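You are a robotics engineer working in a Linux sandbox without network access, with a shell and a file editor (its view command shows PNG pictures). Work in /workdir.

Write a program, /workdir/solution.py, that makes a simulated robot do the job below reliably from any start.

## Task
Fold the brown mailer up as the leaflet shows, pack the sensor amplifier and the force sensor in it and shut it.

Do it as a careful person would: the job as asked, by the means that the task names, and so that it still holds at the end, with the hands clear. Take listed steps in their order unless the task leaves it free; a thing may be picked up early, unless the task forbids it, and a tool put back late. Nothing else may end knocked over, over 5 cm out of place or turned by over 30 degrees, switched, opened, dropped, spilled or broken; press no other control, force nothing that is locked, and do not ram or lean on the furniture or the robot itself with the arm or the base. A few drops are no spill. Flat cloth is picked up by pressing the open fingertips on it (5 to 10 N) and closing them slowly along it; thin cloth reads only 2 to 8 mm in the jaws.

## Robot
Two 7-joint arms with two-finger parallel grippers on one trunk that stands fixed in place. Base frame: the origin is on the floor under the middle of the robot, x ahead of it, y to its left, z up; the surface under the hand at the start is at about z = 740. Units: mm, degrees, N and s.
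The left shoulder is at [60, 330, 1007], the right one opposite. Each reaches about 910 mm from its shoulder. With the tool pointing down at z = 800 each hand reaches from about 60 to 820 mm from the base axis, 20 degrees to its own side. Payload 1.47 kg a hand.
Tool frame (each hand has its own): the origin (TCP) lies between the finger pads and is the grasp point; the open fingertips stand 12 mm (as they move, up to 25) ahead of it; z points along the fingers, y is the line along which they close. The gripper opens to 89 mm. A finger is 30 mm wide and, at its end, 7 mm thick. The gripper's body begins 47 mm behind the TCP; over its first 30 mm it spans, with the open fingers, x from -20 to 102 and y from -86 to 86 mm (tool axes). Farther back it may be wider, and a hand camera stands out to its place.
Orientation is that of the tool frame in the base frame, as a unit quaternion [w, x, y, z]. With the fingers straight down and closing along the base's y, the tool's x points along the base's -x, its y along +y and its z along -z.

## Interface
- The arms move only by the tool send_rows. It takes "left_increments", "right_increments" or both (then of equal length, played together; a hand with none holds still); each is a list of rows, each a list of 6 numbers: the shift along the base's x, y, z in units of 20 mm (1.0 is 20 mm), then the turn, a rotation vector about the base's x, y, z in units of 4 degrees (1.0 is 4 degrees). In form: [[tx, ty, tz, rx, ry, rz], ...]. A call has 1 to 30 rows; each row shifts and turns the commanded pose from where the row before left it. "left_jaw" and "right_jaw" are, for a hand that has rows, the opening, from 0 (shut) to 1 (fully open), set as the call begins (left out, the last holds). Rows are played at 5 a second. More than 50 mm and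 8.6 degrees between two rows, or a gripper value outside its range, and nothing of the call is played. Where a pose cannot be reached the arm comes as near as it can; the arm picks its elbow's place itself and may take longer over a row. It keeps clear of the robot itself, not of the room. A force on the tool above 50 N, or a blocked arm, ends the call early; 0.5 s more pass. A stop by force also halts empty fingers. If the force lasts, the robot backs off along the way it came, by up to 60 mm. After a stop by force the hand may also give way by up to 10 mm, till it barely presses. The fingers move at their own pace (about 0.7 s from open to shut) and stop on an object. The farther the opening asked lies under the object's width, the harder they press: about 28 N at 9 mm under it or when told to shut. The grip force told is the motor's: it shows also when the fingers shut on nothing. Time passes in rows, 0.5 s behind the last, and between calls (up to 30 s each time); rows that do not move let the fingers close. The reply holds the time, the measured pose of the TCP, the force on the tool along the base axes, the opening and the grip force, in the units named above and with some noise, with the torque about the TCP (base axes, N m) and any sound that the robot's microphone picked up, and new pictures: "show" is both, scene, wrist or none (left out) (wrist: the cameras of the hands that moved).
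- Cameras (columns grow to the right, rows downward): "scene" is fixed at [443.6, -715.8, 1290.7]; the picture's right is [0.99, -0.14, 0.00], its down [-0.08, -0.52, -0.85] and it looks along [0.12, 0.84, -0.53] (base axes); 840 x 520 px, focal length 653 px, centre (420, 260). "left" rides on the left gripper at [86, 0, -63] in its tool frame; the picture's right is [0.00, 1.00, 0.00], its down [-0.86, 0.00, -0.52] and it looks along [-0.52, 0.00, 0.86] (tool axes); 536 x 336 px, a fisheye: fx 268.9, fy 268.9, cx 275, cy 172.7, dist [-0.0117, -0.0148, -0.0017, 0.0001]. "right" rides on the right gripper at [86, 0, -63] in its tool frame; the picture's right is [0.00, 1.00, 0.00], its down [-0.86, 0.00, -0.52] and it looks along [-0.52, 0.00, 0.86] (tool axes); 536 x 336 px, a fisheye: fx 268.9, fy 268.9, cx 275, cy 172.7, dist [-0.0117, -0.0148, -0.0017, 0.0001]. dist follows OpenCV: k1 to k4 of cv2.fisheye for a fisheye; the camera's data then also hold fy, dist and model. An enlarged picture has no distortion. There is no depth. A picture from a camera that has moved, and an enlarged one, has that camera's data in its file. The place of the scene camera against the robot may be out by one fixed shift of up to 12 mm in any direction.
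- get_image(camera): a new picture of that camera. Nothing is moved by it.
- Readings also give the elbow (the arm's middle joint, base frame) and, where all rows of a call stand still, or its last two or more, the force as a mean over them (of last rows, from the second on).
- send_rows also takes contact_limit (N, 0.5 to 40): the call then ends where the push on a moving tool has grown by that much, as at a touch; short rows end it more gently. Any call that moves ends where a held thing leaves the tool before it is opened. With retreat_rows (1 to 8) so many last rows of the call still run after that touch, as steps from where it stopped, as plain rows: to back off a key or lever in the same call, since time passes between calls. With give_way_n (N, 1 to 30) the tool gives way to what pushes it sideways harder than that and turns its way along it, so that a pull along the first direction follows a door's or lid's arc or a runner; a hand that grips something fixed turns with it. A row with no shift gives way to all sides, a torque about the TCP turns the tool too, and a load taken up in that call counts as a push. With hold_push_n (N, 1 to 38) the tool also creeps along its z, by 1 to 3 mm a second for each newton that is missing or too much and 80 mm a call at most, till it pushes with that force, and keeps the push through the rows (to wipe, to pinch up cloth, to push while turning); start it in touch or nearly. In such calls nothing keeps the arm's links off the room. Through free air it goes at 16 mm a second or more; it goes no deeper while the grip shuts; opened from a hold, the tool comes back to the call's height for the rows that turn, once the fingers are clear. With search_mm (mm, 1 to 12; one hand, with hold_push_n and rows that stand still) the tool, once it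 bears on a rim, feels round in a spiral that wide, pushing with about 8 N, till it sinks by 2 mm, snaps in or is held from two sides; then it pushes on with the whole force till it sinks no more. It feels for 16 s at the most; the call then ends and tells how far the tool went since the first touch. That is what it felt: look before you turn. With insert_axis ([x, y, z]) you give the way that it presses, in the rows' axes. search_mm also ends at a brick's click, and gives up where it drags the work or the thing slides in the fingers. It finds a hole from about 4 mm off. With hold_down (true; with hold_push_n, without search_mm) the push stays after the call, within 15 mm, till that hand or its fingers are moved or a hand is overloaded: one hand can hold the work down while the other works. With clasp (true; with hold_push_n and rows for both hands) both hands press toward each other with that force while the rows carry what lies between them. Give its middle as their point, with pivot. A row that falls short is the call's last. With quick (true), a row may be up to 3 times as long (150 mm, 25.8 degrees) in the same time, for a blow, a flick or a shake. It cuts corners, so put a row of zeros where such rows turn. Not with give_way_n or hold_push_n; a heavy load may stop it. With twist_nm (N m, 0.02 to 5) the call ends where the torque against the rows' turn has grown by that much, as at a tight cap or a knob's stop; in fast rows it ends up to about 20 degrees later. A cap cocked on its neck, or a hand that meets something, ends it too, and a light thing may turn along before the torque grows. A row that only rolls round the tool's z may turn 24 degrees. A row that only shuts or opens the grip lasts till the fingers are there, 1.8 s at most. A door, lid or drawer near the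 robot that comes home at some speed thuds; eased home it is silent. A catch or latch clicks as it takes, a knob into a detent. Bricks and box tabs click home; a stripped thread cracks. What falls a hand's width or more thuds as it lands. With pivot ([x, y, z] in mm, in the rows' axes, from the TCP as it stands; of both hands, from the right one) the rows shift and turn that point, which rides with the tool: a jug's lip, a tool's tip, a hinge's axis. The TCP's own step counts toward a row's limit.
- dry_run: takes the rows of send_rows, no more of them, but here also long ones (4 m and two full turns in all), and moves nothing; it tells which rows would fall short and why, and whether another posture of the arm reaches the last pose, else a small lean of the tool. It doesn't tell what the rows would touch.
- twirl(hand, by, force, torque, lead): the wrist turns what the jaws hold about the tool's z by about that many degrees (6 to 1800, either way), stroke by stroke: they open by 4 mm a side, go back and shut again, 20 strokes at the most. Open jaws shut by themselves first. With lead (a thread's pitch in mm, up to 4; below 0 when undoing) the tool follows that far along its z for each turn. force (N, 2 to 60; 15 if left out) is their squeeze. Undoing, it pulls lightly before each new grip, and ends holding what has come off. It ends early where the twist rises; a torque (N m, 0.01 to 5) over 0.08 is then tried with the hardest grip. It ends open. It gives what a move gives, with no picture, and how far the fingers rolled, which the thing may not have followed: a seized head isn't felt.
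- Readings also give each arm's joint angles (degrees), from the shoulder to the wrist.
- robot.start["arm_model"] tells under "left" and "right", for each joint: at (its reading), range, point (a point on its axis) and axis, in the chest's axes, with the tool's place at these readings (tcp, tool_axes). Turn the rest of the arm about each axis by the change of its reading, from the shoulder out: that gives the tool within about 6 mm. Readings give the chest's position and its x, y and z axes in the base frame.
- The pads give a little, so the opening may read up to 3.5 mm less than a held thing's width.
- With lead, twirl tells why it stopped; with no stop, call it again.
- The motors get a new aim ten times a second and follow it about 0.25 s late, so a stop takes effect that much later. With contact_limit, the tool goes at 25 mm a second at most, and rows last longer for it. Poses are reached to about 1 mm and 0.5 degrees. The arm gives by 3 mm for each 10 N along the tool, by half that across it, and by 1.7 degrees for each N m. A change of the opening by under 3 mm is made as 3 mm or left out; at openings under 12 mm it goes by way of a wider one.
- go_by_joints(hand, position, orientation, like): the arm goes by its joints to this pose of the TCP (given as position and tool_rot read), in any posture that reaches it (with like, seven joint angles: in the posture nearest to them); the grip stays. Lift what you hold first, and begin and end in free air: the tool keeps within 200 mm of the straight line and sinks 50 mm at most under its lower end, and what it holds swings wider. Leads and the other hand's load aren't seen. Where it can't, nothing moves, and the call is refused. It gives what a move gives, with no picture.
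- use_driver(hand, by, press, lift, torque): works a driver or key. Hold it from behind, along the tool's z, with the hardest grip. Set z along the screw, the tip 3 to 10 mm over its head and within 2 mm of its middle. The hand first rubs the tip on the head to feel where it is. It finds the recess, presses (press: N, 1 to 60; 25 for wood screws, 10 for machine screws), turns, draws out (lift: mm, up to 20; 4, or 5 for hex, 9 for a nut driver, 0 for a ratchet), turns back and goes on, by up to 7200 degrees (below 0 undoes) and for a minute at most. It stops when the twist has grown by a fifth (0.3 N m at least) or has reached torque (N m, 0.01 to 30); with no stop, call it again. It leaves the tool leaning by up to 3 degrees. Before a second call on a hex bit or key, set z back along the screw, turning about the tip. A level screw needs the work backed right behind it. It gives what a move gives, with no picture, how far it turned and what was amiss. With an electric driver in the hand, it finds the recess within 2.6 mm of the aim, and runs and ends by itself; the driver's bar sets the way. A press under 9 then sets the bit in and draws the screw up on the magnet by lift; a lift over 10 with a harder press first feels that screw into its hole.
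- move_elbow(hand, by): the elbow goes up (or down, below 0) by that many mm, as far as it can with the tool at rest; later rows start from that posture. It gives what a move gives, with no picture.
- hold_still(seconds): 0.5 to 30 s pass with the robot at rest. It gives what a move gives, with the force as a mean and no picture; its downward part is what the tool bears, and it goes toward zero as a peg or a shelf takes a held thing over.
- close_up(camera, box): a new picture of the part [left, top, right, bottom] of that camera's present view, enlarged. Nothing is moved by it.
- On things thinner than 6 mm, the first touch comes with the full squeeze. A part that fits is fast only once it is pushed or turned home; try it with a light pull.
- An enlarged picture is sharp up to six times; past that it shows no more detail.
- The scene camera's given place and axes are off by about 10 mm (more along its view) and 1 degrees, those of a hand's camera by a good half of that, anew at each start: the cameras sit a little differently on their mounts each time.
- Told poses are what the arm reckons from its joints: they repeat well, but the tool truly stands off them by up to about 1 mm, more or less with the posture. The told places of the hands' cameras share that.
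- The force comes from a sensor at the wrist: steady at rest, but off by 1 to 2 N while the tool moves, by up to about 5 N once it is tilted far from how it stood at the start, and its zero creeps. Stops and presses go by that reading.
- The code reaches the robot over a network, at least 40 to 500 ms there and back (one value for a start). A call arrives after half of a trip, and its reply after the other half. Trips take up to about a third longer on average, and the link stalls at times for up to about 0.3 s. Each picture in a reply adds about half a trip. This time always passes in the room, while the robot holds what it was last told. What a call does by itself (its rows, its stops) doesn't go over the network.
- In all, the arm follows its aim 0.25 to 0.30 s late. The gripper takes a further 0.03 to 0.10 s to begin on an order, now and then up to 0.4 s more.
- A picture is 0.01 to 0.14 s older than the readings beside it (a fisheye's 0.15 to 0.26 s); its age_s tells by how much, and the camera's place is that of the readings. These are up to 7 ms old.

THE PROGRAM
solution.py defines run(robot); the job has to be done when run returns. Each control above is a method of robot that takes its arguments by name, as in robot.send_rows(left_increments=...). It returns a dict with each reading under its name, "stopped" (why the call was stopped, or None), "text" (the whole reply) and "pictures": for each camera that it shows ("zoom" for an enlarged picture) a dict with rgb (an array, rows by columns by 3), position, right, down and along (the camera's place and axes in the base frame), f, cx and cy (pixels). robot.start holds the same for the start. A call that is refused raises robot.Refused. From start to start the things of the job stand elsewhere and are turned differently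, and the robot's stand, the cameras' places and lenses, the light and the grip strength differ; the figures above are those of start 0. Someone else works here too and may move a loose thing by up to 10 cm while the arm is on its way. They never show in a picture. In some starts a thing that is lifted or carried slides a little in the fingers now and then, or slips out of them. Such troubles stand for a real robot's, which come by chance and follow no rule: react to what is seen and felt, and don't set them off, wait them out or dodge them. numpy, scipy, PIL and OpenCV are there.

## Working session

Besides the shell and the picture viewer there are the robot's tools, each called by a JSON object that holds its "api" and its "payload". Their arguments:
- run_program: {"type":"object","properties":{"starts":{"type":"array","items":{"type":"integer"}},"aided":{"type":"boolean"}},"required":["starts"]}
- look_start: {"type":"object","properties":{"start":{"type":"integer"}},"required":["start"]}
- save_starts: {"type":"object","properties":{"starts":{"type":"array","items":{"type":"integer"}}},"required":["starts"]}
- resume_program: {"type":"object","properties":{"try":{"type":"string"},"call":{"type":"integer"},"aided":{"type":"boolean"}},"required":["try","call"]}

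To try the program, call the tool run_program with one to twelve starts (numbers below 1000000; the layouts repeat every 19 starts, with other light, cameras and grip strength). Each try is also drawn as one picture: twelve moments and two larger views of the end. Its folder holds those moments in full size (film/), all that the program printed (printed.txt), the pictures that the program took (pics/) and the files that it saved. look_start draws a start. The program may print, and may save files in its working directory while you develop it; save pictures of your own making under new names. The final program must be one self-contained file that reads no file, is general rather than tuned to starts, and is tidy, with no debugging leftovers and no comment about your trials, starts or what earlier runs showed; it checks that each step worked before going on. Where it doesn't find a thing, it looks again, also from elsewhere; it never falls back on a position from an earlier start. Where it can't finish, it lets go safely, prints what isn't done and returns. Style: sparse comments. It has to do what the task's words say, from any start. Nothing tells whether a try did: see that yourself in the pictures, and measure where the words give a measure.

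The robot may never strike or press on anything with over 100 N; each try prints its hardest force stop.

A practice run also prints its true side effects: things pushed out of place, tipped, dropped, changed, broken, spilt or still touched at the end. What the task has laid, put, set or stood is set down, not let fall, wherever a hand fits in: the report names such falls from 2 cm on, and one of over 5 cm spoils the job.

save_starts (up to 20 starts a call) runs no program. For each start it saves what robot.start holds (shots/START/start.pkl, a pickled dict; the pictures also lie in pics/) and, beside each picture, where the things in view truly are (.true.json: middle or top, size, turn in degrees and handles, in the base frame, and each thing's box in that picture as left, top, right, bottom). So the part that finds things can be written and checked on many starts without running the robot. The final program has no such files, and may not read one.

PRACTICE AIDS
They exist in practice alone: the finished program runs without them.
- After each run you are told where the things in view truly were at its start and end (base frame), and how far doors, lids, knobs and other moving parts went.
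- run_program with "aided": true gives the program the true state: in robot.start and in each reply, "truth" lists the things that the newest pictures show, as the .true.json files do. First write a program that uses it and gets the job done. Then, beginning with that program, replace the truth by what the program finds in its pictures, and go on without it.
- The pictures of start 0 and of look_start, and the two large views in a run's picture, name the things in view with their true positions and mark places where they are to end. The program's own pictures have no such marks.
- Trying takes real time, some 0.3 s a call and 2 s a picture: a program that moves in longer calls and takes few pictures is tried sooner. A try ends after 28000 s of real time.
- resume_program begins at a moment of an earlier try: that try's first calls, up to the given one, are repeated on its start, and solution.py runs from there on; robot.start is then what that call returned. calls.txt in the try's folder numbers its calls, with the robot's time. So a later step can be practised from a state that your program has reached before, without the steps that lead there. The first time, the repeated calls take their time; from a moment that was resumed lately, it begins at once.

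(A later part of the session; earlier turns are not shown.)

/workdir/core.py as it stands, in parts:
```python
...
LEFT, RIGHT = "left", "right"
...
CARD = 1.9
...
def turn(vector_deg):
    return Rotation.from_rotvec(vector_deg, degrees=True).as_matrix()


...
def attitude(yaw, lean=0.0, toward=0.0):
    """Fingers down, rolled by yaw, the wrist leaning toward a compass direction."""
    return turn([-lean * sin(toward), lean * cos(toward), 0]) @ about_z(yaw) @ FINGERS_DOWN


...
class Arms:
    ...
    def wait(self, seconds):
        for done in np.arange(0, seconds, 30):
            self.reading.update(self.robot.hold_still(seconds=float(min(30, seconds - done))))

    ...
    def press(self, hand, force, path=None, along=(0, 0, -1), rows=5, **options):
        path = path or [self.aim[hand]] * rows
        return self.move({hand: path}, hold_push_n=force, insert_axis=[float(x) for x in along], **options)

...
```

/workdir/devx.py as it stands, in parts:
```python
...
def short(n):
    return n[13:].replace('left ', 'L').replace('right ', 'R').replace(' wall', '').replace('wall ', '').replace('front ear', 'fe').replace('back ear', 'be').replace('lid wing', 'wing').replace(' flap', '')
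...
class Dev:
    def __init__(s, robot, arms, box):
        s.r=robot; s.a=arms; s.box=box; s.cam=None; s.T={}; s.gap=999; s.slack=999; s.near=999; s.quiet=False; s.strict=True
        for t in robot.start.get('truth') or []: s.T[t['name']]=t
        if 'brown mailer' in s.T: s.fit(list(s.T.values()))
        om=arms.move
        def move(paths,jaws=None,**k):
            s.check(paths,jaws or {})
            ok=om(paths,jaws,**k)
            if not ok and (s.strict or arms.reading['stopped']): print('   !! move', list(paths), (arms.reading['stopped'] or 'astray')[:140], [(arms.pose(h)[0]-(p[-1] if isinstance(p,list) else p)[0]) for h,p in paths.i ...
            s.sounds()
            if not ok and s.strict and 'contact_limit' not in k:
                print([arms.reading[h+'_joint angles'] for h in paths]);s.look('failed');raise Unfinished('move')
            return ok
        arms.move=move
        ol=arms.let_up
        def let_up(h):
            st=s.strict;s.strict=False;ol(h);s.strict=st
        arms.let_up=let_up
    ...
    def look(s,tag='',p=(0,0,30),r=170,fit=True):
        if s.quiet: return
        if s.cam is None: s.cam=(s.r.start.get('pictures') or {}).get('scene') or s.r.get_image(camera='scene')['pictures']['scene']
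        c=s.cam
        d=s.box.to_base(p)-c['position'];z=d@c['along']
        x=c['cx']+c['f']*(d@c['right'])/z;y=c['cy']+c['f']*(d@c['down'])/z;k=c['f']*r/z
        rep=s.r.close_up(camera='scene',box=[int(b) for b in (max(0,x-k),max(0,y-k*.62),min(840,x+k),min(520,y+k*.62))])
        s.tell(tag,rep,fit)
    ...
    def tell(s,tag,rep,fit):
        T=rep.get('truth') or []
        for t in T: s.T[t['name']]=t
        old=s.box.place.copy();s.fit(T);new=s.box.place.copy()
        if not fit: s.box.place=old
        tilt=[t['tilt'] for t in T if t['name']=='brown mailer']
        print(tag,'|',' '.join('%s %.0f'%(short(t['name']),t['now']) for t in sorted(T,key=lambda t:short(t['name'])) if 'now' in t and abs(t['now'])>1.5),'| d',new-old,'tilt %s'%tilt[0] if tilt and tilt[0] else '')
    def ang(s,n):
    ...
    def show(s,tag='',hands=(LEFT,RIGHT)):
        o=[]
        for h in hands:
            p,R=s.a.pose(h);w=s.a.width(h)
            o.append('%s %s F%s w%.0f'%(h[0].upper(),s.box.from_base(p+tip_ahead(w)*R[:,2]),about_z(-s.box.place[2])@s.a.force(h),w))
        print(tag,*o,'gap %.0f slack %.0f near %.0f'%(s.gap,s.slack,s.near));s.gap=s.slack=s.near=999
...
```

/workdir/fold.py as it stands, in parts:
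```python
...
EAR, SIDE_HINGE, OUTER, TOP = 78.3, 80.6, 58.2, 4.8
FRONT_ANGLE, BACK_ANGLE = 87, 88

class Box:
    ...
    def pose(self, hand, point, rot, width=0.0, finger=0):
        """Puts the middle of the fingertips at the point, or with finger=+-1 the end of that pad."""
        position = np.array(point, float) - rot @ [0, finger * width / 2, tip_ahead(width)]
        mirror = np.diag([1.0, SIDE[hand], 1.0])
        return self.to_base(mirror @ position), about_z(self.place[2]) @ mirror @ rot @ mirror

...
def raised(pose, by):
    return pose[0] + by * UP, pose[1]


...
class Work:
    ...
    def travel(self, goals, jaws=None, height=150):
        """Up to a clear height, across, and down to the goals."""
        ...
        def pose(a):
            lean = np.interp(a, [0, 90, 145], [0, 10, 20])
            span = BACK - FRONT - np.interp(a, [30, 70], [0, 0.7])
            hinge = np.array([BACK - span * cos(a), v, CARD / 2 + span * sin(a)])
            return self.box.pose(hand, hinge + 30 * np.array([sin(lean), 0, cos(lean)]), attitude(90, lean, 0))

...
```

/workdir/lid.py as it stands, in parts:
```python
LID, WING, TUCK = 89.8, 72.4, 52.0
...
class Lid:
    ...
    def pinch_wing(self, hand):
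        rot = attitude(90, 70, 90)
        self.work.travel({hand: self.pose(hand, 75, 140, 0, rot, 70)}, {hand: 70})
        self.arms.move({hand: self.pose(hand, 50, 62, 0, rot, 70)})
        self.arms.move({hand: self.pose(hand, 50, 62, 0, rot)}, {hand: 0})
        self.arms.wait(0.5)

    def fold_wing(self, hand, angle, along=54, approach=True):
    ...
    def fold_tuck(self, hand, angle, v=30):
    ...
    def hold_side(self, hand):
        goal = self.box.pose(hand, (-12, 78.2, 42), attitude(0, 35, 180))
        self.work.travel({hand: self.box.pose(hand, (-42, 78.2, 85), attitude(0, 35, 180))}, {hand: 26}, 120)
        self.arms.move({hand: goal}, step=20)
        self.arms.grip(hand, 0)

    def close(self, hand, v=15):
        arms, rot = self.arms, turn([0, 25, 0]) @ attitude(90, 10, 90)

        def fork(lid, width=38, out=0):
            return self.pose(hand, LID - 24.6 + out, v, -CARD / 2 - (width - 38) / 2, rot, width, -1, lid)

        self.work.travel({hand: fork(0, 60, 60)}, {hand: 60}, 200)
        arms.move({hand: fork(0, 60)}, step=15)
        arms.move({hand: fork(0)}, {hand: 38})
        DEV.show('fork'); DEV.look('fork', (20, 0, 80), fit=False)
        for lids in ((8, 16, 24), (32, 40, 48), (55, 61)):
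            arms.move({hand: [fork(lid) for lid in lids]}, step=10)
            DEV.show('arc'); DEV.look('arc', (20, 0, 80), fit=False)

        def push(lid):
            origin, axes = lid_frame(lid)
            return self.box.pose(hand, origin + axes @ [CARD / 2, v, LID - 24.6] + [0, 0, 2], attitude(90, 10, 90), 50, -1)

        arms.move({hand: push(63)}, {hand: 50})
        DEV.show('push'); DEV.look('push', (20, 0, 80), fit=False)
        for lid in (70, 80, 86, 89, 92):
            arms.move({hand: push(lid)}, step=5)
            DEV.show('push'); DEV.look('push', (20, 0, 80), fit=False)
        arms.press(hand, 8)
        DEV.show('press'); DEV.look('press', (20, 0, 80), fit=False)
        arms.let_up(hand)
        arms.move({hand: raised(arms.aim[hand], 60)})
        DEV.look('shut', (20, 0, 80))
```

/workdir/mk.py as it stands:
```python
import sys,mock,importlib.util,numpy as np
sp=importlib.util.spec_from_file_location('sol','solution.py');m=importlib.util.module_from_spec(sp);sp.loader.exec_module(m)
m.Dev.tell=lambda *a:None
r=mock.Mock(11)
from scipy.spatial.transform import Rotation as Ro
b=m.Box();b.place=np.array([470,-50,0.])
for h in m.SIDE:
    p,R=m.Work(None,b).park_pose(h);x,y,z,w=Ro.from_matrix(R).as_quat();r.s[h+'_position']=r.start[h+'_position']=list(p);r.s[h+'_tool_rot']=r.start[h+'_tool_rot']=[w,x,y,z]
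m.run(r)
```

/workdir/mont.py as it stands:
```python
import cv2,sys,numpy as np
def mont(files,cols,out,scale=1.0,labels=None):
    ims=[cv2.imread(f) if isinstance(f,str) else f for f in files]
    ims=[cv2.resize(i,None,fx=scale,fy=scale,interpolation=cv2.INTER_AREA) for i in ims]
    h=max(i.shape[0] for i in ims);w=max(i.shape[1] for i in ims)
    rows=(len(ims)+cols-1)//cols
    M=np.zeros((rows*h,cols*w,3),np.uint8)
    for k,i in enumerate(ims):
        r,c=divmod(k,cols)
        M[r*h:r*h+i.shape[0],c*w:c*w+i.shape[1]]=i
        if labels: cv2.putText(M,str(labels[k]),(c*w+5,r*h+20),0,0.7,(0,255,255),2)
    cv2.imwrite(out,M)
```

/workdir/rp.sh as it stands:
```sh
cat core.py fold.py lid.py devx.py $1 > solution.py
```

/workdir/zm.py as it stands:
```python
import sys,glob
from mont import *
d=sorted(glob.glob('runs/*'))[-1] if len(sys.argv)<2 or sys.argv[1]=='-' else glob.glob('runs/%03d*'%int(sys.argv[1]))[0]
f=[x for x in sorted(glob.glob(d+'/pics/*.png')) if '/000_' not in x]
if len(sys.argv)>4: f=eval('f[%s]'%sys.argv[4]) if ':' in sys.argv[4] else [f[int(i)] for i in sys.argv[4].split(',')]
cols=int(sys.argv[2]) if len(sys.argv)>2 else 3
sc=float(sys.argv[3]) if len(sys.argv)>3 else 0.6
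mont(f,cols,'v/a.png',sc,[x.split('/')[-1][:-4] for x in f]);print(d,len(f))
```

{"api": "resume_program", "payload": {"try": "037_start11", "call": 170, "aided": true}}

```text
start 11: the program ran to its end; ended at 398 s after 73 calls; force stops 0; side effects: none; picture: runs/038_start11/film.png
truly, at the start (base frame, mm): brown mailer middle [491.0, -58.0, 741.0], turned -91.0 degrees; sensor amplifier middle [613.0, 186.0, 748.0], turned 150.0 degrees; brown mailer inside top [495.0, -58.0, 742.0], turned -91.0 degrees; force sensor middle [622.0, -273.0, 749.0], turned -30.0 degrees; brown mailer right inner wall middle [488.0, -230.0, 741.0], turned to -0.0 degrees (shut 90.0, open 0.0); brown mailer right wall top middle [489.0, -199.0, 741.0], turned to -0.0 degrees (shut 90.0, open 0.0); brown mailer right back ear middle [563.0, -158.0, 741.0], turned to 0.0 degrees (shut 90.0, open 0.0); holder base middle [578.0, 550.0, 806.0], turned -90.0 degrees; brown mailer right lid wing middle [639.0, -154.0, 741.0], turned to 0.0 degrees (shut 90.0, open 0.0); brown mailer right outer wall middle [489.0, -168.0, 741.0], turned to -0.0 degrees (shut 90.0, open 0.0); brown mailer right front ear middle [416.0, -155.0, 741.0], turned to -0.0 degrees (shut 90.0, open 0.0); brown mailer back wall middle [566.0, -59.0, 741.0], turned to -0.0 degrees (shut 90.0, open 0.0); brown mailer lid middle [640.0, -61.0, 741.0], turned to -0.0 degrees (shut 90.0, open 0.0); brown mailer tuck flap middle [711.0, -62.0, 741.0], turned to -0.0 degrees (shut 90.0, open 0.0); red bridge middle [528.0, 380.0, 745.0], turned -75.0 degrees; brown mailer front wall middle [416.0, -57.0, 741.0], turned to 0.0 degrees (shut 90.0, open 0.0)
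truly, at the end (base frame, mm): brown mailer middle [462.0, -53.0, 741.0], turned -90.0 degrees; sensor amplifier middle [471.0, -19.0, 750.0], turned 178.0 degrees; brown mailer inside top [466.0, -53.0, 742.0], turned -90.0 degrees; force sensor middle [466.0, -80.0, 751.0], turned -31.0 degrees; brown mailer tuck flap middle [412.0, -53.0, 842.0], turned to 63.8 degrees (shut 90.0, open 0.0); brown mailer lid middle [471.0, -53.0, 826.0], turned to 51.3 degrees (shut 90.0, open 0.0); brown mailer right lid wing middle [457.0, -126.0, 809.0], turned to 88.1 degrees (shut 90.0, open 0.0); brown mailer right wall top middle [461.0, -132.0, 799.0], turned to 78.9 degrees (shut 90.0, open 0.0); brown mailer left lid wing middle [458.0, 20.0, 809.0], turned to 88.1 degrees (shut 90.0, open 0.0); brown mailer front wall middle [417.0, -53.0, 769.0], turned to 91.3 degrees (shut 90.0, open 0.0); brown mailer right inner wall middle [461.0, -129.0, 772.0], turned to 100.3 degrees (shut 90.0, open 0.0); brown mailer left wall top middle [462.0, 25.0, 799.0], turned to 94.4 degrees (shut 90.0, open 0.0); brown mailer right front ear middle [436.0, -132.0, 768.0], turned to 89.4 degrees (shut 90.0, open 0.0); brown mailer right outer wall middle [461.0, -134.0, 770.0], turned to 89.6 degrees (shut 90.0, open 0.0); brown mailer back wall middle [507.0, -54.0, 770.0], turned to 91.3 degrees (shut 90.0, open 0.0); brown mailer right back ear middle [487.0, -132.0, 768.0], turned to 89.4 degrees (shut 90.0, open 0.0)
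truly, parts that move: brown mailer right inner wall turns from 90 (shut) to 0 (open) degrees: -0 at the start, -0 to 108.2 on the way, 100.3 at the end; brown mailer right wall top turns from 90 (shut) to 0 (open) degrees: -0 at the start, -0 to 81.4 on the way, 78.9 at the end; brown mailer right back ear turns from 90 (shut) to 0 (open) degrees: 0 at the start, 0 to 91 on the way, 89.4 at the end; brown mailer right lid wing turns from 90 (shut) to 0 (open) degrees: 0 at the start, -0.3 to 149.9 on the way, 88.1 at the end; brown mailer right outer wall turns from 90 (shut) to 0 (open) degrees: -0 at the start, -0 to 90.4 on the way, 89.6 at the end; brown mailer right front ear turns from 90 (shut) to 0 (open) degrees: -0 at the start, -0 to 89.8 on the way, 89.4 at the end; brown mailer back wall turns from 90 (shut) to 0 (open) degrees: -0 at the start, -0 to 91.3 on the way, 91.3 at the end; brown mailer lid turns from 90 (shut) to 0 (open) degrees: -0 at the start, -1.8 to 86.6 on the way, 51.3 at the end
ear 493
arc | Ltop 94 Lwing 87 Rbe 89 Rfe 89 Rinner 100 Router 90 Rtop 79 Rwing 88 back 91 front 88 lid 17 tuck 112 | d [-1.9  0.3 -0.1] 
arc L [-11.8 239.9 149.8] F[ 0.2 -0.1  0. ] w26 R [-15.9 -14.1  98.6] F[-0.2 -0.1  2.6] w38 gap 999 slack 259 near 362
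arc | Ltop 94 Lwing 88 Rbe 89 Rfe 89 Rinner 100 Router 90 Rtop 79 Rwing 88 back 91 front 88 lid 40 tuck 116 | d [-2.9  0.  -1. ] 
arc L [-11.8 239.8 149.8] F[ 0.2 -0.  -0.2] w26 R [-22.3 -14.4  83.4] F[-0.1  0.1  2.5] w38 gap 999 slack 366 near 301
arc | Ltop 94 Lwing 88 Rbe 89 Rfe 89 Rinner 100 Router 90 Rtop 79 Rwing 88 back 91 front 88 lid 53 tuck 120 | d [-3.9  0.  -1. ] 
push L [-11.7 239.9 149.6] F[ 0.4 -0.   0. ] w26 R [-33.8 -14.7  93.6] F[ 0.7 -1.   0.8] w50 gap 999 slack 270 near 326
push | Ltop 94 Lwing 88 Rbe 89 Rfe 89 Rinner 100 Router 90 Rtop 79 Rwing 88 back 91 front 88 lid 52 tuck 80 | d [-9.   0.  -2.1] 
push L [-11.9 239.8 149.7] F[0.3 0.1 0. ] w26 R [-37.2 -14.5  86.7] F[0.1 0.2 1.4] w50 gap 999 slack 274 near 436
push | Ltop 94 Lwing 88 Rbe 89 Rfe 89 Rinner 100 Router 90 Rtop 79 Rwing 88 back 91 front 88 lid 60 tuck 80 | d [-9.   0.  -2.1] 
push L [-11.8 239.9 149.7] F[ 0.2 -0.  -0.1] w26 R [-40.1 -14.8  75.8] F[0.5 0.1 1.6] w50 gap 999 slack 280 near 433
push | Ltop 94 Lwing 89 Rbe 89 Rfe 89 Rinner 100 Router 90 Rtop 79 Rwing 89 back 91 front 88 lid 73 tuck 80 | d [-9.   0.  -2.1] 
push L [-11.8 239.9 149.7] F[ 0.5 -0.   0. ] w26 R [-41.3 -14.6  69.2] F[ 0.6 -0.8  1.3] w50 gap 999 slack 282 near 432
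push | Ltop 94 Lwing 89 Rbe 89 Rfe 89 Rinner 100 Router 90 Rtop 79 Rwing 89 back 91 front 89 lid 80 tuck 76 | d [-9.   0.  -2.1] 
push L [-11.9 239.8 149.8] F[0.4 0.1 0. ] w26 R [-41.1 -14.4  65.8] F[-0.7 -0.7  2.8] w50 gap 999 slack 283 near 431
push | Ltop 94 Lwing 89 Rbe 89 Rfe 89 Rinner 100 Router 90 Rtop 79 Rwing 89 back 91 front 90 lid 84 tuck 68 | d [-9.   0.  -2.1] 
push L [-11.8 239.9 149.8] F[0.3 0.1 0. ] w26 R [-40.4 -14.5  63.7] F[ 0.1 -0.9  4.3] w50 gap 999 slack 283 near 431
push | Ltop 94 Lwing 89 Rbe 89 Rfe 89 Rinner 100 Router 90 Rtop 79 Rwing 89 back 91 front 91 lid 86 tuck 65 | d [-9.   0.  -2.1] 
press L [-11.9 239.8 149.8] F[0.4 0.1 0. ] w26 R [-39.3 -14.2  62.4] F[ 1.4 -1.3  7.7] w51 gap 999 slack 283 near 431
press | Ltop 94 Lwing 89 Rbe 89 Rfe 89 Rinner 100 Router 90 Rtop 79 Rwing 89 back 91 front 91 lid 87 tuck 63 | d [-9.   0.  -2.1] 
shut | Ltop 94 Lwing 88 Rbe 89 Rfe 89 Rinner 100 Router 90 Rtop 79 Rwing 88 back 91 front 91 lid 51 tuck 64 | d [-9.1 -0.2 -2.5]
```

```bash
cd /workdir; cat runs/038_start11/printed.txt | sed -E 's/[LR](be|fe|inner|outer|top) -?[0-9]+ //g' | cut -c1-170; python3 zm.py - 5 0.4 1:
```

```text
go | | d [-2.3 -3.   1.9] 
pinch L [  0.8 242.4 151.1] F[ 0.1 -0.   0. ] w47 R [ 50.1 -61.4 109.4] F[ 1.4  0.4 -0.2] w2 gap 999 slack 225 near 469
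pinch | back 88 front 88 | d [ 0.2 -0.1 -0.2] 
w0 L [ 51.   97.7 112.9] F[1.9 0.8 0.1] w50 R [ 49.6 -61.1 109.5] F[ 1.  -0.1  0.2] w2 gap 999 slack 200 near 461
w0 | Lwing 52 Rwing 2 | d [-2.3 -2.   2.1] 
w L [ 44.5  51.6 113.4] F[0.2 0.9 0.1] w50 R [ 50.9 -62.  109.3] F[ 2.5 -1.1 -0.2] w2 gap 999 slack 257 near 502
w | Lwing 131 | d [ 0.3 -1.7  1. ] 
wing L [ 42.8  52.4 113.1] F[0.8 0.6 0.1] w18 R [ 50.4 -61.5 109.5] F[ 2.1 -0.4  0.1] w2 gap 999 slack 260 near 504
wing | Lwing 148 | d [1. 0. 0.] 
wing rest | Lwing 87 back 88 | d [ 1.3 -0.3  0.1] 
tuck L [ 39.2  30.3 124. ] F[ 0.4  0.9 -0.2] w26 R [ 50.5 -61.8 109.5] F[ 1.9 -0.9 -0.1] w2 gap 64 slack 95 near 502
tuck | Lwing 87 back 89 tuck 139 | d [ 1.3 -0.3  0.1] 
tuck rest | Lwing 87 back 89 front 88 tuck 80 | d [ 2.2 -0.1 -0.2] 
hold L [-12.4  78.4  41. ] F[-0.4  0.7  0.1] w7 R [ 50.6 -62.  109.5] F[ 2.6 -1.1 -0.2] w2 gap 64 slack 146 near 268
released | Lwing 87 back 89 front 88 tuck 80 | d [ 2.2 -0.7  0.1] 
w0 L [-12.6  78.2  41. ] F[-1.7  0.6  0. ] w7 R [ 50.5 -97.4  93.1] F[ 3.5 -1.4 -1.9] w50 gap 999 slack 161 near 532
w0 | Lwing 87 Rwing 43 front 88 | d [ 1.3 -0.5 -0.6] 
w L [-11.6  78.8  41. ] F[0.2 0.8 0.1] w7 R [ 44.3 -51.8  94. ] F[ 1.7 -1.1 -1.2] w50 gap 86 slack 246 near 522
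w | Lwing 87 Rwing 134 | d [3.3 0.3 0.2] 
wing L [-11.8  78.3  41.2] F[-0.3 -0.6  0.1] w7 R [ 42.2 -51.6  94.2] F[ 2.2 -0.4 -1.5] w18 gap 94 slack 248 near 523
wing | Lwing 87 Rwing 150 | d [2.7 0.  0. ] 
wing rest | Lwing 87 Rwing 88 back 90 front 88 | d [3.3 0.1 0.2] 
free | Lwing 87 Rwing 88 back 90 front 88 tuck 80 | d [ 3.3 -0.1  0.3] 
fork L [-11.8 239.9 149.7] F[ 0.4 -0.1 -0.2] w26 R [ 34.2 -15.3 133.4] F[-0.3 -0.5 -0.3] w38 gap 87 slack 66 near 264
fork | Lwing 87 Rwing 88 back 90 front 88 lid -2 tuck 107 | d [0. 0. 0.] 
arc L [-11.7 239.9 149.7] F[ 0.3 -0.  -0.1] w26 R [  5.5 -14.2 121.3] F[0.8 0.8 1.4] w38 gap 999 slack 128 near 493
arc | Lwing 87 Rwing 88 back 91 front 88 lid 17 tuck 112 | d [-1.9  0.3 -0.1] 
arc L [-11.8 239.9 149.8] F[ 0.2 -0.1  0. ] w26 R [-15.9 -14.1  98.6] F[-0.2 -0.1  2.6] w38 gap 999 slack 259 near 362
arc | Lwing 88 Rwing 88 back 91 front 88 lid 40 tuck 116 | d [-2.9  0.  -1. ] 
arc L [-11.8 239.8 149.8] F[ 0.2 -0.  -0.2] w26 R [-22.3 -14.4  83.4] F[-0.1  0.1  2.5] w38 gap 999 slack 366 near 301
arc | Lwing 88 Rwing 88 back 91 front 88 lid 53 tuck 120 | d [-3.9  0.  -1. ] 
push L [-11.7 239.9 149.6] F[ 0.4 -0.   0. ] w26 R [-33.8 -14.7  93.6] F[ 0.7 -1.   0.8] w50 gap 999 slack 270 near 326
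push | Lwing 88 Rwing 88 back 91 front 88 lid 52 tuck 80 | d [-9.   0.  -2.1] 
push L [-11.9 239.8 149.7] F[0.3 0.1 0. ] w26 R [-37.2 -14.5  86.7] F[0.1 0.2 1.4] w50 gap 999 slack 274 near 436
push | Lwing 88 Rwing 88 back 91 front 88 lid 60 tuck 80 | d [-9.   0.  -2.1] 
push L [-11.8 239.9 149.7] F[ 0.2 -0.  -0.1] w26 R [-40.1 -14.8  75.8] F[0.5 0.1 1.6] w50 gap 999 slack 280 near 433
push | Lwing 89 Rwing 89 back 91 front 88 lid 73 tuck 80 | d [-9.   0.  -2.1] 
push L [-11.8 239.9 149.7] F[ 0.5 -0.   0. ] w26 R [-41.3 -14.6  69.2] F[ 0.6 -0.8  1.3] w50 gap 999 slack 282 near 432
push | Lwing 89 Rwing 89 back 91 front 89 lid 80 tuck 76 | d [-9.   0.  -2.1] 
push L [-11.9 239.8 149.8] F[0.4 0.1 0. ] w26 R [-41.1 -14.4  65.8] F[-0.7 -0.7  2.8] w50 gap 999 slack 283 near 431
push | Lwing 89 Rwing 89 back 91 front 90 lid 84 tuck 68 | d [-9.   0.  -2.1] 
push L [-11.8 239.9 149.8] F[0.3 0.1 0. ] w26 R [-40.4 -14.5  63.7] F[ 0.1 -0.9  4.3] w50 gap 999 slack 283 near 431
push | Lwing 89 Rwing 89 back 91 front 91 lid 86 tuck 65 | d [-9.   0.  -2.1] 
press L [-11.9 239.8 149.8] F[0.4 0.1 0. ] w26 R [-39.3 -14.2  62.4] F[ 1.4 -1.3  7.7] w51 gap 999 slack 283 near 431
press | Lwing 89 Rwing 89 back 91 front 91 lid 87 tuck 63 | d [-9.   0.  -2.1] 
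shut | Lwing 88 Rwing 88 back 91 front 91 lid 51 tuck 64 | d [-9.1 -0.2 -2.5] 
runs/038_start11 27
```

View /workdir/v/a.png

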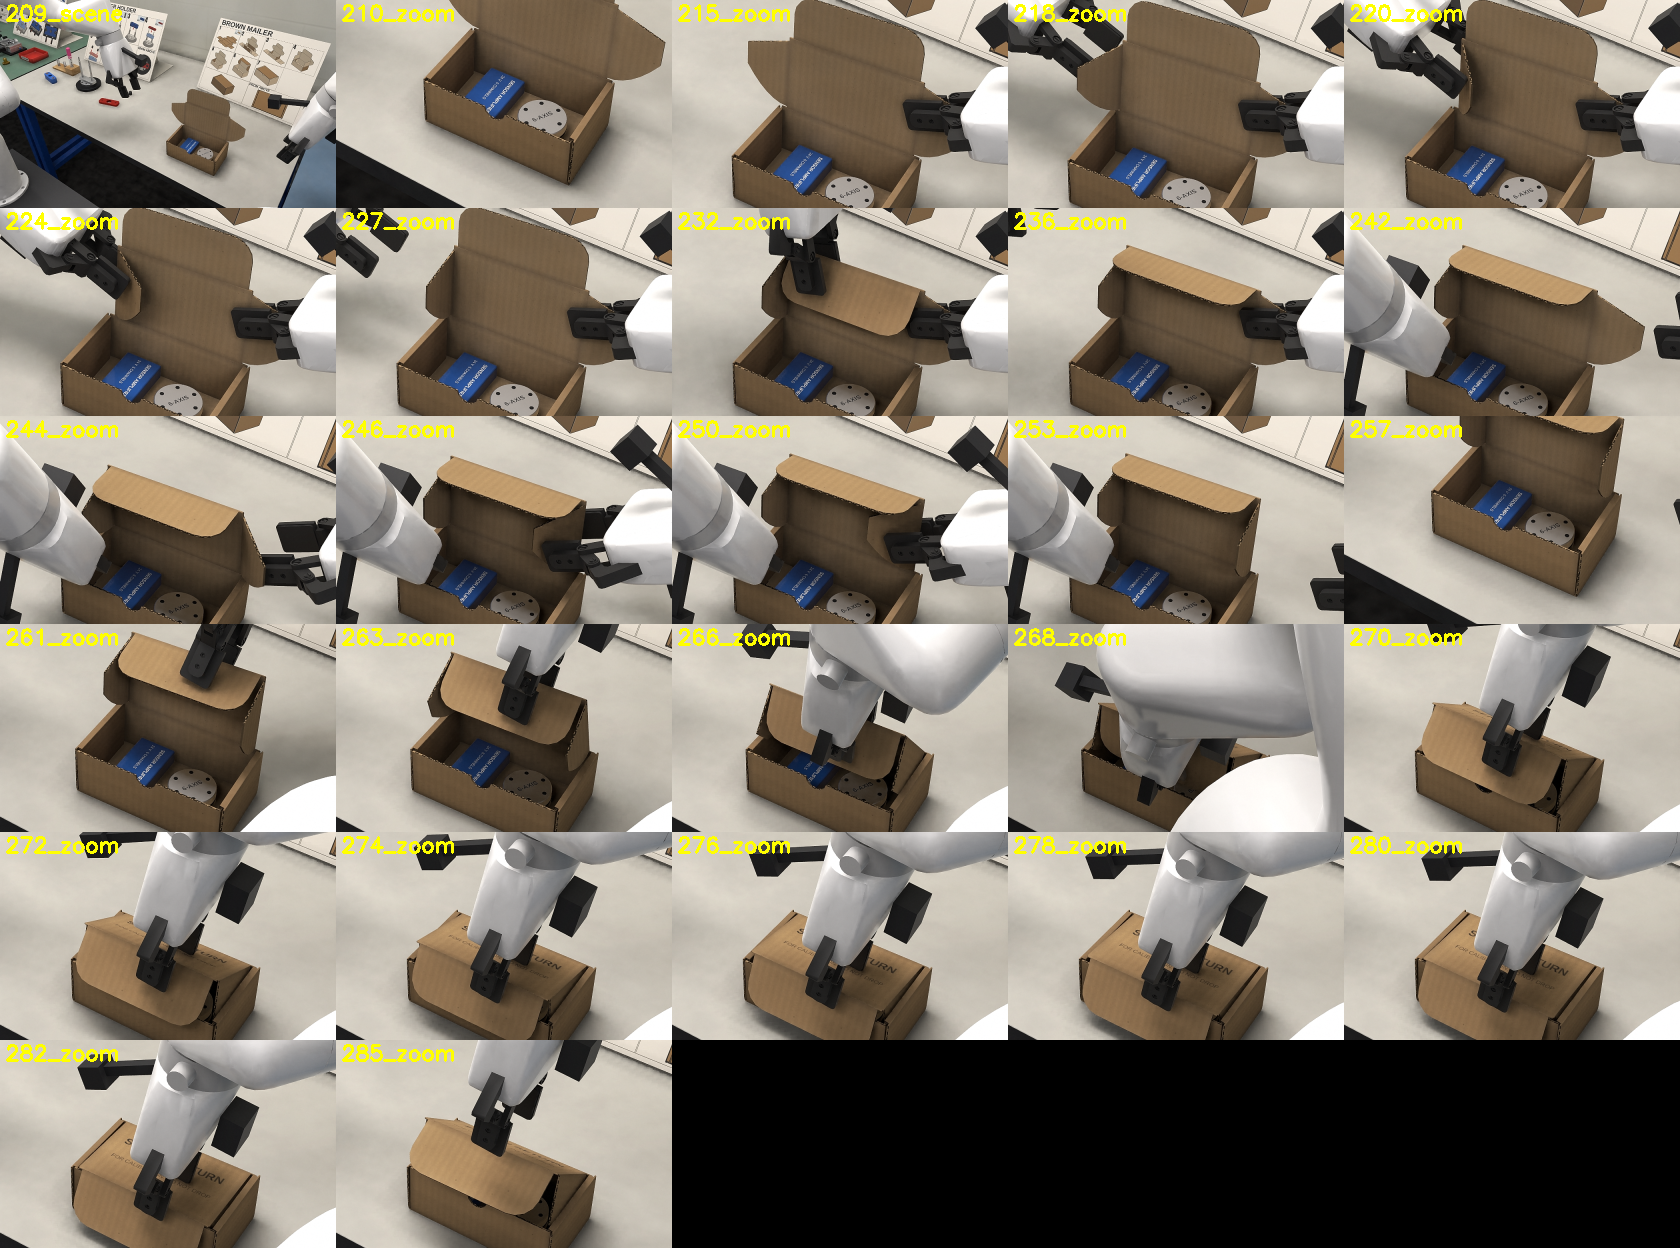

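```bash
cd /workdir; grep -n close_up runs/038_start11/calls.txt | awk '$1+0>170' | cut -d: -f2 | cut -d' ' -f1 | tr '\n' ' '
python3 - <<'E'
s=open('lid.py').read()
a=s.index("    def close(self")
s=s[:a]+'''    def close(self, hand, v=10):
        """Swings the lid down in the fork of the fingers, the front one bending the tuck in behind the front wall."""
        arms = self.arms

        def fork(lid, pitch, width=38, out=0):
            rot = turn([0, lid - pitch, 0]) @ attitude(90, 0, 90)
            return self.pose(hand, LID - 24.6 + out, v, -CARD / 2 - (width - 38) / 2, rot, width, -1, lid)

        self.work.travel({hand: fork(0, -25, 60, 60)}, {hand: 60}, 200)
        arms.move({hand: fork(0, -25, 60)}, step=15)
        arms.move({hand: fork(0, -25)}, {hand: 38})
        DEV.show('fork'); DEV.look('fork', (20, 0, 80), fit=False)
        for part in (((8, -17), (16, -9), (24, -1), (32, 7), (40, 15), (50, 25)), ((56, 30), (62, 33)), ((67, 28),), ((71, 18),), ((75, 8), (79, 0)), ((85, 0), (90, 0))):
            arms.move({hand: [fork(*step) for step in part]}, step=10)
            DEV.show('arc'); DEV.look('arc', (20, 0, 80), fit=False)
        arms.press(hand, 6)
        arms.wait(8)
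        DEV.show('press'); DEV.look('press', (20, 0, 80), fit=False)
        arms.let_up(hand)
        arms.move({hand: raised(arms.aim[hand], 60)})
        DEV.look('shut', (20, 0, 80))
        arms.wait(20)
        DEV.look('shut', (20, 0, 80))

'''
open('lid.py','w').write(s)
s=open('devx.py').read()
s=s.replace("if 'now' in t and abs(t['now'])>1.5)","if 'now' in t and abs(t['now'])>1.5 and short(t['name'])[1:] not in s.hide)").replace("s.strict=True","s.strict=True; s.hide=()")
open('devx.py','w').write(s)
E
sed -i 's/FRONT_ANGLE, BACK_ANGLE = 87, 88/FRONT_ANGLE, BACK_ANGLE = 87, 90/' fold.py
cat > e8.py <<'E'
def main(robot,a,box,w,d):
    d.hide=('be','fe','inner','outer','top')
    box.place=np.array([470,-50,0.]);d.look('go')
    L=Lid(w)
    L.close(RIGHT)
E
sh rp.sh e8.py; python3 mk.py | cut -c1-200
```

```text
172 177 180 182 185 188 193 196 202 204 206 209 212 216 220 222 224 226 228 230 232 234 236 238 240 243 fork L [-10.  244.1 161.4] F[-1.  0.  0.] w89 R [ 29.9 -10.  132.2] F[-1.  0.  0.] w38 gap 95 slack 58 near 460
arc L [-10.  244.1 161.4] F[-1.  0.  0.] w89 R [-20.4 -10.   93.6] F[-1.  0.  0.] w38 gap 84 slack 118 near 335
arc L [-10.  244.1 161.4] F[-1.  0.  0.] w89 R [-26.9 -10.   80.1] F[-1.  0.  0.] w38 gap 999 slack 341 near 295
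arc L [-10.  244.1 161.4] F[-1.  0.  0.] w89 R [-30.2 -10.   76.4] F[-1.  0.  0.] w38 gap 999 slack 341 near 312
arc L [-10.  244.1 161.4] F[-1.  0.  0.] w89 R [-33.2 -10.   75.2] F[-1.  0.  0.] w38 gap 999 slack 312 near 332
arc L [-10.  244.1 161.4] F[-1.  0.  0.] w89 R [-36.6 -10.   72.3] F[-1.  0.  0.] w38 gap 999 slack 248 near 375
arc L [-10.  244.1 161.4] F[-1.  0.  0.] w89 R [-38.  -10.   59.9] F[-1.  0.  0.] w38 gap 999 slack 250 near 432
press L [-10.  244.1 161.4] F[-1.  0.  0.] w89 R [-38.  -10.   59.9] F[-1.  0.  0.] w38 gap 999 slack 251 near 432
```

{"api": "resume_program", "payload": {"try": "038_start11", "call": 220, "aided": true}}

```text
start 11: the program ran to its end; ended at 428 s after 26 calls; force stops 0; side effects: none; picture: runs/039_start11/film.png
truly, at the start (base frame, mm): brown mailer middle [491.0, -58.0, 741.0], turned -91.0 degrees; sensor amplifier middle [613.0, 186.0, 748.0], turned 150.0 degrees; brown mailer inside top [495.0, -58.0, 742.0], turned -91.0 degrees; force sensor middle [622.0, -273.0, 749.0], turned -30.0 degrees; brown mailer right inner wall middle [488.0, -230.0, 741.0], turned to -0.0 degrees (shut 90.0, open 0.0); brown mailer right wall top middle [489.0, -199.0, 741.0], turned to -0.0 degrees (shut 90.0, open 0.0); brown mailer right back ear middle [563.0, -158.0, 741.0], turned to 0.0 degrees (shut 90.0, open 0.0); holder base middle [578.0, 550.0, 806.0], turned -90.0 degrees; brown mailer right lid wing middle [639.0, -154.0, 741.0], turned to 0.0 degrees (shut 90.0, open 0.0); brown mailer right outer wall middle [489.0, -168.0, 741.0], turned to -0.0 degrees (shut 90.0, open 0.0); brown mailer right front ear middle [416.0, -155.0, 741.0], turned to -0.0 degrees (shut 90.0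, open 0.0); brown mailer back wall middle [566.0, -59.0, 741.0], turned to -0.0 degrees (shut 90.0, open 0.0); brown mailer lid middle [640.0, -61.0, 741.0], turned to -0.0 degrees (shut 90.0, open 0.0); brown mailer tuck flap middle [711.0, -62.0, 741.0], turned to -0.0 degrees (shut 90.0, open 0.0); red bridge middle [528.0, 380.0, 745.0], turned -75.0 degrees; brown mailer front wall middle [416.0, -57.0, 741.0], turned to 0.0 degrees (shut 90.0, open 0.0)
truly, at the end (base frame, mm): brown mailer middle [464.0, -53.0, 741.0], turned -88.0 degrees; sensor amplifier middle [472.0, -19.0, 750.0], turned -179.0 degrees; brown mailer inside top [468.0, -53.0, 742.0], turned -88.0 degrees; force sensor middle [470.0, -80.0, 751.0], turned -28.0 degrees; brown mailer lid middle [464.0, -53.0, 803.0], turned to 83.0 degrees (shut 90.0, open 0.0); brown mailer tuck flap middle [420.0, -55.0, 782.0], turned to 95.7 degrees (shut 90.0, open 0.0); brown mailer right wall top middle [467.0, -132.0, 799.0], turned to 78.9 degrees (shut 90.0, open 0.0); brown mailer front wall middle [417.0, -55.0, 769.0], turned to 88.2 degrees (shut 90.0, open 0.0); brown mailer right lid wing middle [465.0, -126.0, 782.0], turned to 88.8 degrees (shut 90.0, open 0.0); brown mailer left wall top middle [461.0, 25.0, 799.0], turned to 94.4 degrees (shut 90.0, open 0.0); brown mailer left lid wing middle [459.0, 19.0, 782.0], turned to 88.8 degrees (shut 90.0, open 0.0); brown mailer right inner wall middle [467.0, -129.0, 772.0], turned to 100.3 degrees (shut 90.0, open 0.0); brown mailer right front ear middle [440.0, -133.0, 769.0], turned to 89.4 degrees (shut 90.0, open 0.0); brown mailer back wall middle [510.0, -52.0, 770.0], turned to 91.3 degrees (shut 90.0, open 0.0); brown mailer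 right outer wall middle [467.0, -134.0, 770.0], turned to 89.6 degrees (shut 90.0, open 0.0); brown mailer left front ear middle [434.0, 24.0, 769.0], turned to 89.4 degrees (shut 90.0, open 0.0)
truly, parts that move: brown mailer right inner wall turns from 90 (shut) to 0 (open) degrees: -0 at the start, -0 to 100.3 on the way, 100.3 at the end; brown mailer right wall top turns from 90 (shut) to 0 (open) degrees: -0 at the start, -0 to 79.1 on the way, 78.9 at the end; brown mailer right back ear turns from 90 (shut) to 0 (open) degrees: 0 at the start, 0 to 89.4 on the way, 89.4 at the end; brown mailer right lid wing turns from 90 (shut) to 0 (open) degrees: 0 at the start, -0.3 to 149.9 on the way, 88.8 at the end; brown mailer right outer wall turns from 90 (shut) to 0 (open) degrees: -0 at the start, -0 to 89.6 on the way, 89.6 at the end; brown mailer right front ear turns from 90 (shut) to 0 (open) degrees: -0 at the start, -0 to 89.4 on the way, 89.4 at the end; brown mailer back wall turns from 90 (shut) to 0 (open) degrees: -0 at the start, -0 to 91.3 on the way, 91.3 at the end; brown mailer lid turns from 90 (shut) to 0 (open) degrees: -0 at the start, -1.8 to 91.4 on the way, 83 at the end
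go | Lwing 87 Rwing 88 back 90 front 88 lid -2 tuck 107 | d [ 0.9 -3.1  2.2] 
fork L [-11.9 239.8 149.6] F[ 0.2 -0.1 -0.1] w26 R [ 30.2  -9.8 132.8] F[-0.6 -1.1  0.1] w38 gap 96 slack 56 near 615
fork | Lwing 87 Rwing 88 back 89 front 88 tuck 103 | d [0. 0. 0.] 
arc L [-11.8 239.8 149.6] F[ 0.3 -0.  -0.1] w26 R [-20.8  -9.9  93.8] F[0.1 0.2 2.8] w38 gap 84 slack 116 near 336
arc | Lwing 88 Rwing 88 back 91 front 88 lid 44 tuck 113 | d [-5. -1.  0.] 
arc L [-11.8 239.9 149.7] F[0.2 0.1 0. ] w26 R [-27.1 -10.2  80. ] F[0.7 1.  2.2] w38 gap 999 slack 347 near 297
arc | Lwing 88 Rwing 88 back 91 front 88 lid 57 tuck 112 | d [-6.  -0.5 -0.1] 
arc L [-11.9 239.8 149.6] F[ 0.2 -0.1  0.1] w26 R [-30.4 -10.4  76.4] F[ 0.7 -1.   2.2] w38 gap 999 slack 346 near 314
arc | Lwing 88 Rwing 88 back 91 front 88 lid 62 tuck 106 | d [-6. -1.  0.] 
arc L [-11.9 239.9 149.6] F[0.1 0.1 0. ] w26 R [-33.1 -10.2  74.9] F[ 0.5 -1.1  2.4] w38 gap 999 slack 316 near 334
arc | Lwing 88 Rwing 88 back 91 front 88 lid 66 tuck 105 | d [-6.  -0.5 -0.1] 
arc L [-11.9 239.8 149.6] F[ 0.2  0.1 -0.4] w26 R [-36.8 -10.   72.2] F[-0.6 -0.5  1.2] w38 gap 999 slack 249 near 376
arc | Lwing 89 Rwing 89 back 91 front 88 lid 75 tuck 101 | d [-7.  -0.5 -0.1] 
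arc L [-11.8 239.9 149.6] F[ 0.3  0.2 -0.3] w26 R [-37.6 -10.7  60.4] F[ 0.4 -0.5  1.5] w38 gap 999 slack 251 near 433
arc | Lwing 89 Rwing 89 back 91 front 88 lid 88 tuck 92 | d [-7.  -0.5 -0.1] 
press L [-11.9 239.8 149.7] F[ 0.1  0.3 -0.3] w26 R [-37.  -10.3  56.7] F[-0.5 -2.3  5.4] w38 gap 999 slack 253 near 433
press | Lwing 89 Rwing 89 back 91 front 88 lid 91 tuck 88 | d [-6.9 -0.2 -0.1] 
shut | Lwing 89 Rwing 89 back 91 front 88 lid 83 tuck 96 | d [-6.9 -0.2 -0.1] 
shut | Lwing 89 Rwing 89 back 91 front 88 lid 83 tuck 96 | d [0. 0. 0.]
```

```bash
cd /workdir; python3 zm.py - 4 0.45 1:
```

```text
runs/039_start11 12
```

View /workdir/v/a.png

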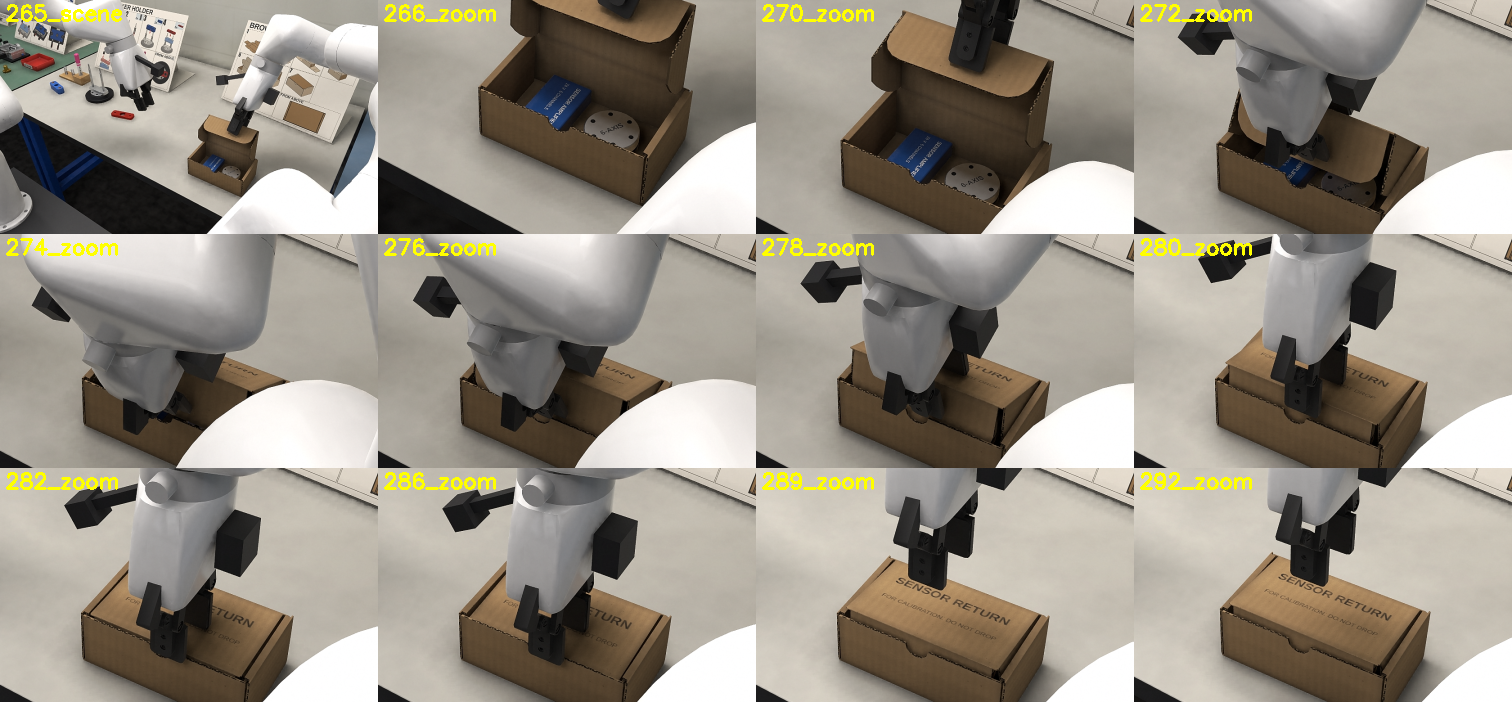

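```bash
cd /workdir
tail -1 runs/039_start11/calls.txt
cat > e8.py <<'E'
def main(robot,a,box,w,d):
    d.hide=('be','fe','inner','outer','top')
    box.place=np.array([464,-53,2.]);d.look('go')
    rot=attitude(90,0,90)
    w.travel({RIGHT:box.pose(RIGHT,(-33,0,75),rot)},{RIGHT:0},100)
    a.move({RIGHT:box.pose(RIGHT,(-33,0,61),rot)},step=5)
    for f in (4,10,18,26):
        a.press(RIGHT,f,rows=8);d.show('%d'%f,[RIGHT]);d.look('',(0,0,40),100,fit=False)
    a.wait(10)
    a.let_up(RIGHT);d.look('end',(0,0,40),100)
E
sh rp.sh e8.py
```

```text
246 427.4 s close_up
```

{"api": "resume_program", "payload": {"try": "039_start11", "call": 246, "aided": true}}

```text
start 11: the program ran to its end; ended at 454 s after 15 calls; force stops 0; side effects: none; picture: runs/040_start11/film.png
truly, at the start (base frame, mm): brown mailer middle [491.0, -58.0, 741.0], turned -91.0 degrees; sensor amplifier middle [613.0, 186.0, 748.0], turned 150.0 degrees; brown mailer inside top [495.0, -58.0, 742.0], turned -91.0 degrees; force sensor middle [622.0, -273.0, 749.0], turned -30.0 degrees; brown mailer right inner wall middle [488.0, -230.0, 741.0], turned to -0.0 degrees (shut 90.0, open 0.0); brown mailer right wall top middle [489.0, -199.0, 741.0], turned to -0.0 degrees (shut 90.0, open 0.0); brown mailer right back ear middle [563.0, -158.0, 741.0], turned to 0.0 degrees (shut 90.0, open 0.0); holder base middle [578.0, 550.0, 806.0], turned -90.0 degrees; brown mailer right lid wing middle [639.0, -154.0, 741.0], turned to 0.0 degrees (shut 90.0, open 0.0); brown mailer right outer wall middle [489.0, -168.0, 741.0], turned to -0.0 degrees (shut 90.0, open 0.0); brown mailer right front ear middle [416.0, -155.0, 741.0], turned to -0.0 degrees (shut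 90.0, open 0.0); brown mailer back wall middle [566.0, -59.0, 741.0], turned to -0.0 degrees (shut 90.0, open 0.0); brown mailer lid middle [640.0, -61.0, 741.0], turned to -0.0 degrees (shut 90.0, open 0.0); brown mailer tuck flap middle [711.0, -62.0, 741.0], turned to -0.0 degrees (shut 90.0, open 0.0); red bridge middle [528.0, 380.0, 745.0], turned -75.0 degrees; brown mailer front wall middle [416.0, -57.0, 741.0], turned to 0.0 degrees (shut 90.0, open 0.0)
truly, at the end (base frame, mm): brown mailer middle [464.0, -53.0, 741.0], turned -88.0 degrees; sensor amplifier middle [472.0, -18.0, 750.0], turned -179.0 degrees; brown mailer inside top [468.0, -53.0, 742.0], turned -88.0 degrees; force sensor middle [470.0, -79.0, 751.0], turned -28.0 degrees; brown mailer lid middle [466.0, -53.0, 799.0], turned to 91.3 degrees (shut 90.0, open 0.0); brown mailer tuck flap middle [421.0, -55.0, 772.0], turned to 88.0 degrees (shut 90.0, open 0.0); brown mailer front wall middle [417.0, -55.0, 769.0], turned to 88.3 degrees (shut 90.0, open 0.0); brown mailer right wall top middle [467.0, -132.0, 799.0], turned to 78.8 degrees (shut 90.0, open 0.0); brown mailer left wall top middle [461.0, 26.0, 799.0], turned to 94.3 degrees (shut 90.0, open 0.0); brown mailer right lid wing middle [469.0, -126.0, 777.0], turned to 88.9 degrees (shut 90.0, open 0.0); brown mailer left lid wing middle [463.0, 20.0, 777.0], turned to 88.9 degrees (shut 90.0, open 0.0); brown mailer right front ear middle [440.0, -133.0, 769.0], turned to 89.4 degrees (shut 90.0, open 0.0); brown mailer back wall middle [511.0, -51.0, 770.0], turned to 89.0 degrees (shut 90.0, open 0.0); brown mailer left front ear middle [434.0, 25.0, 769.0], turned to 89.4 degrees (shut 90.0, open 0.0); brown mailer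 right inner wall middle [467.0, -129.0, 772.0], turned to 100.4 degrees (shut 90.0, open 0.0); brown mailer left inner wall middle [461.0, 23.0, 770.0], turned to 85.0 degrees (shut 90.0, open 0.0)
truly, parts that move: brown mailer right inner wall turns from 90 (shut) to 0 (open) degrees: -0 at the start, -0 to 100.4 on the way, 100.4 at the end; brown mailer right wall top turns from 90 (shut) to 0 (open) degrees: -0 at the start, -0 to 79 on the way, 78.8 at the end; brown mailer right back ear turns from 90 (shut) to 0 (open) degrees: 0 at the start, 0 to 0 on the way, 0 at the end; brown mailer right lid wing turns from 90 (shut) to 0 (open) degrees: 0 at the start, 0 to 89 on the way, 88.9 at the end; brown mailer right outer wall turns from 90 (shut) to 0 (open) degrees: -0 at the start, -0 to 89.6 on the way, 89.6 at the end; brown mailer right front ear turns from 90 (shut) to 0 (open) degrees: -0 at the start, -0 to 89.4 on the way, 89.4 at the end; brown mailer back wall turns from 90 (shut) to 0 (open) degrees: -0 at the start, -0 to 91.3 on the way, 89 at the end; brown mailer lid turns from 90 (shut) to 0 (open) degrees: -0 at the start, -1.7 to 95.5 on the way, 91.3 at the end
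go | Lwing 89 Rwing 89 back 91 front 88 lid 83 tuck 96 | d [-0.  -0.3  0. ] 
4 R [-32.9   0.4  56.1] F[-0.9 -1.4  3.3] w0 gap 78 slack 230 near 431
 | Lwing 89 Rwing 89 back 91 front 88 lid 91 tuck 88 | d [-0.1  0.  -0.1] 
10 R [-32.3   0.3  55.9] F[-1.2 -2.1  9.5] w0 gap 999 slack 249 near 431
 | Lwing 89 Rwing 89 back 91 front 88 lid 92 tuck 88 | d [-0.1  0.  -0.1] 
18 R [-31.    0.6  55.6] F[-2.  -4.8 18.1] w0 gap 999 slack 249 near 432
 | Lwing 89 Rwing 89 back 90 front 88 lid 93 tuck 86 | d [-0.1  0.  -0.1] 
26 R [-28.8   0.6  55.3] F[-0.6 -7.5 26.4] w0 gap 999 slack 248 near 433
 | Lwing 89 Rwing 89 back 87 front 88 lid 96 tuck 84 | d [-0.1  0.3  0.2] 
end | Lwing 89 Rwing 89 back 89 front 88 lid 91 tuck 88 | d [-0.1  0.3  0.2]
```

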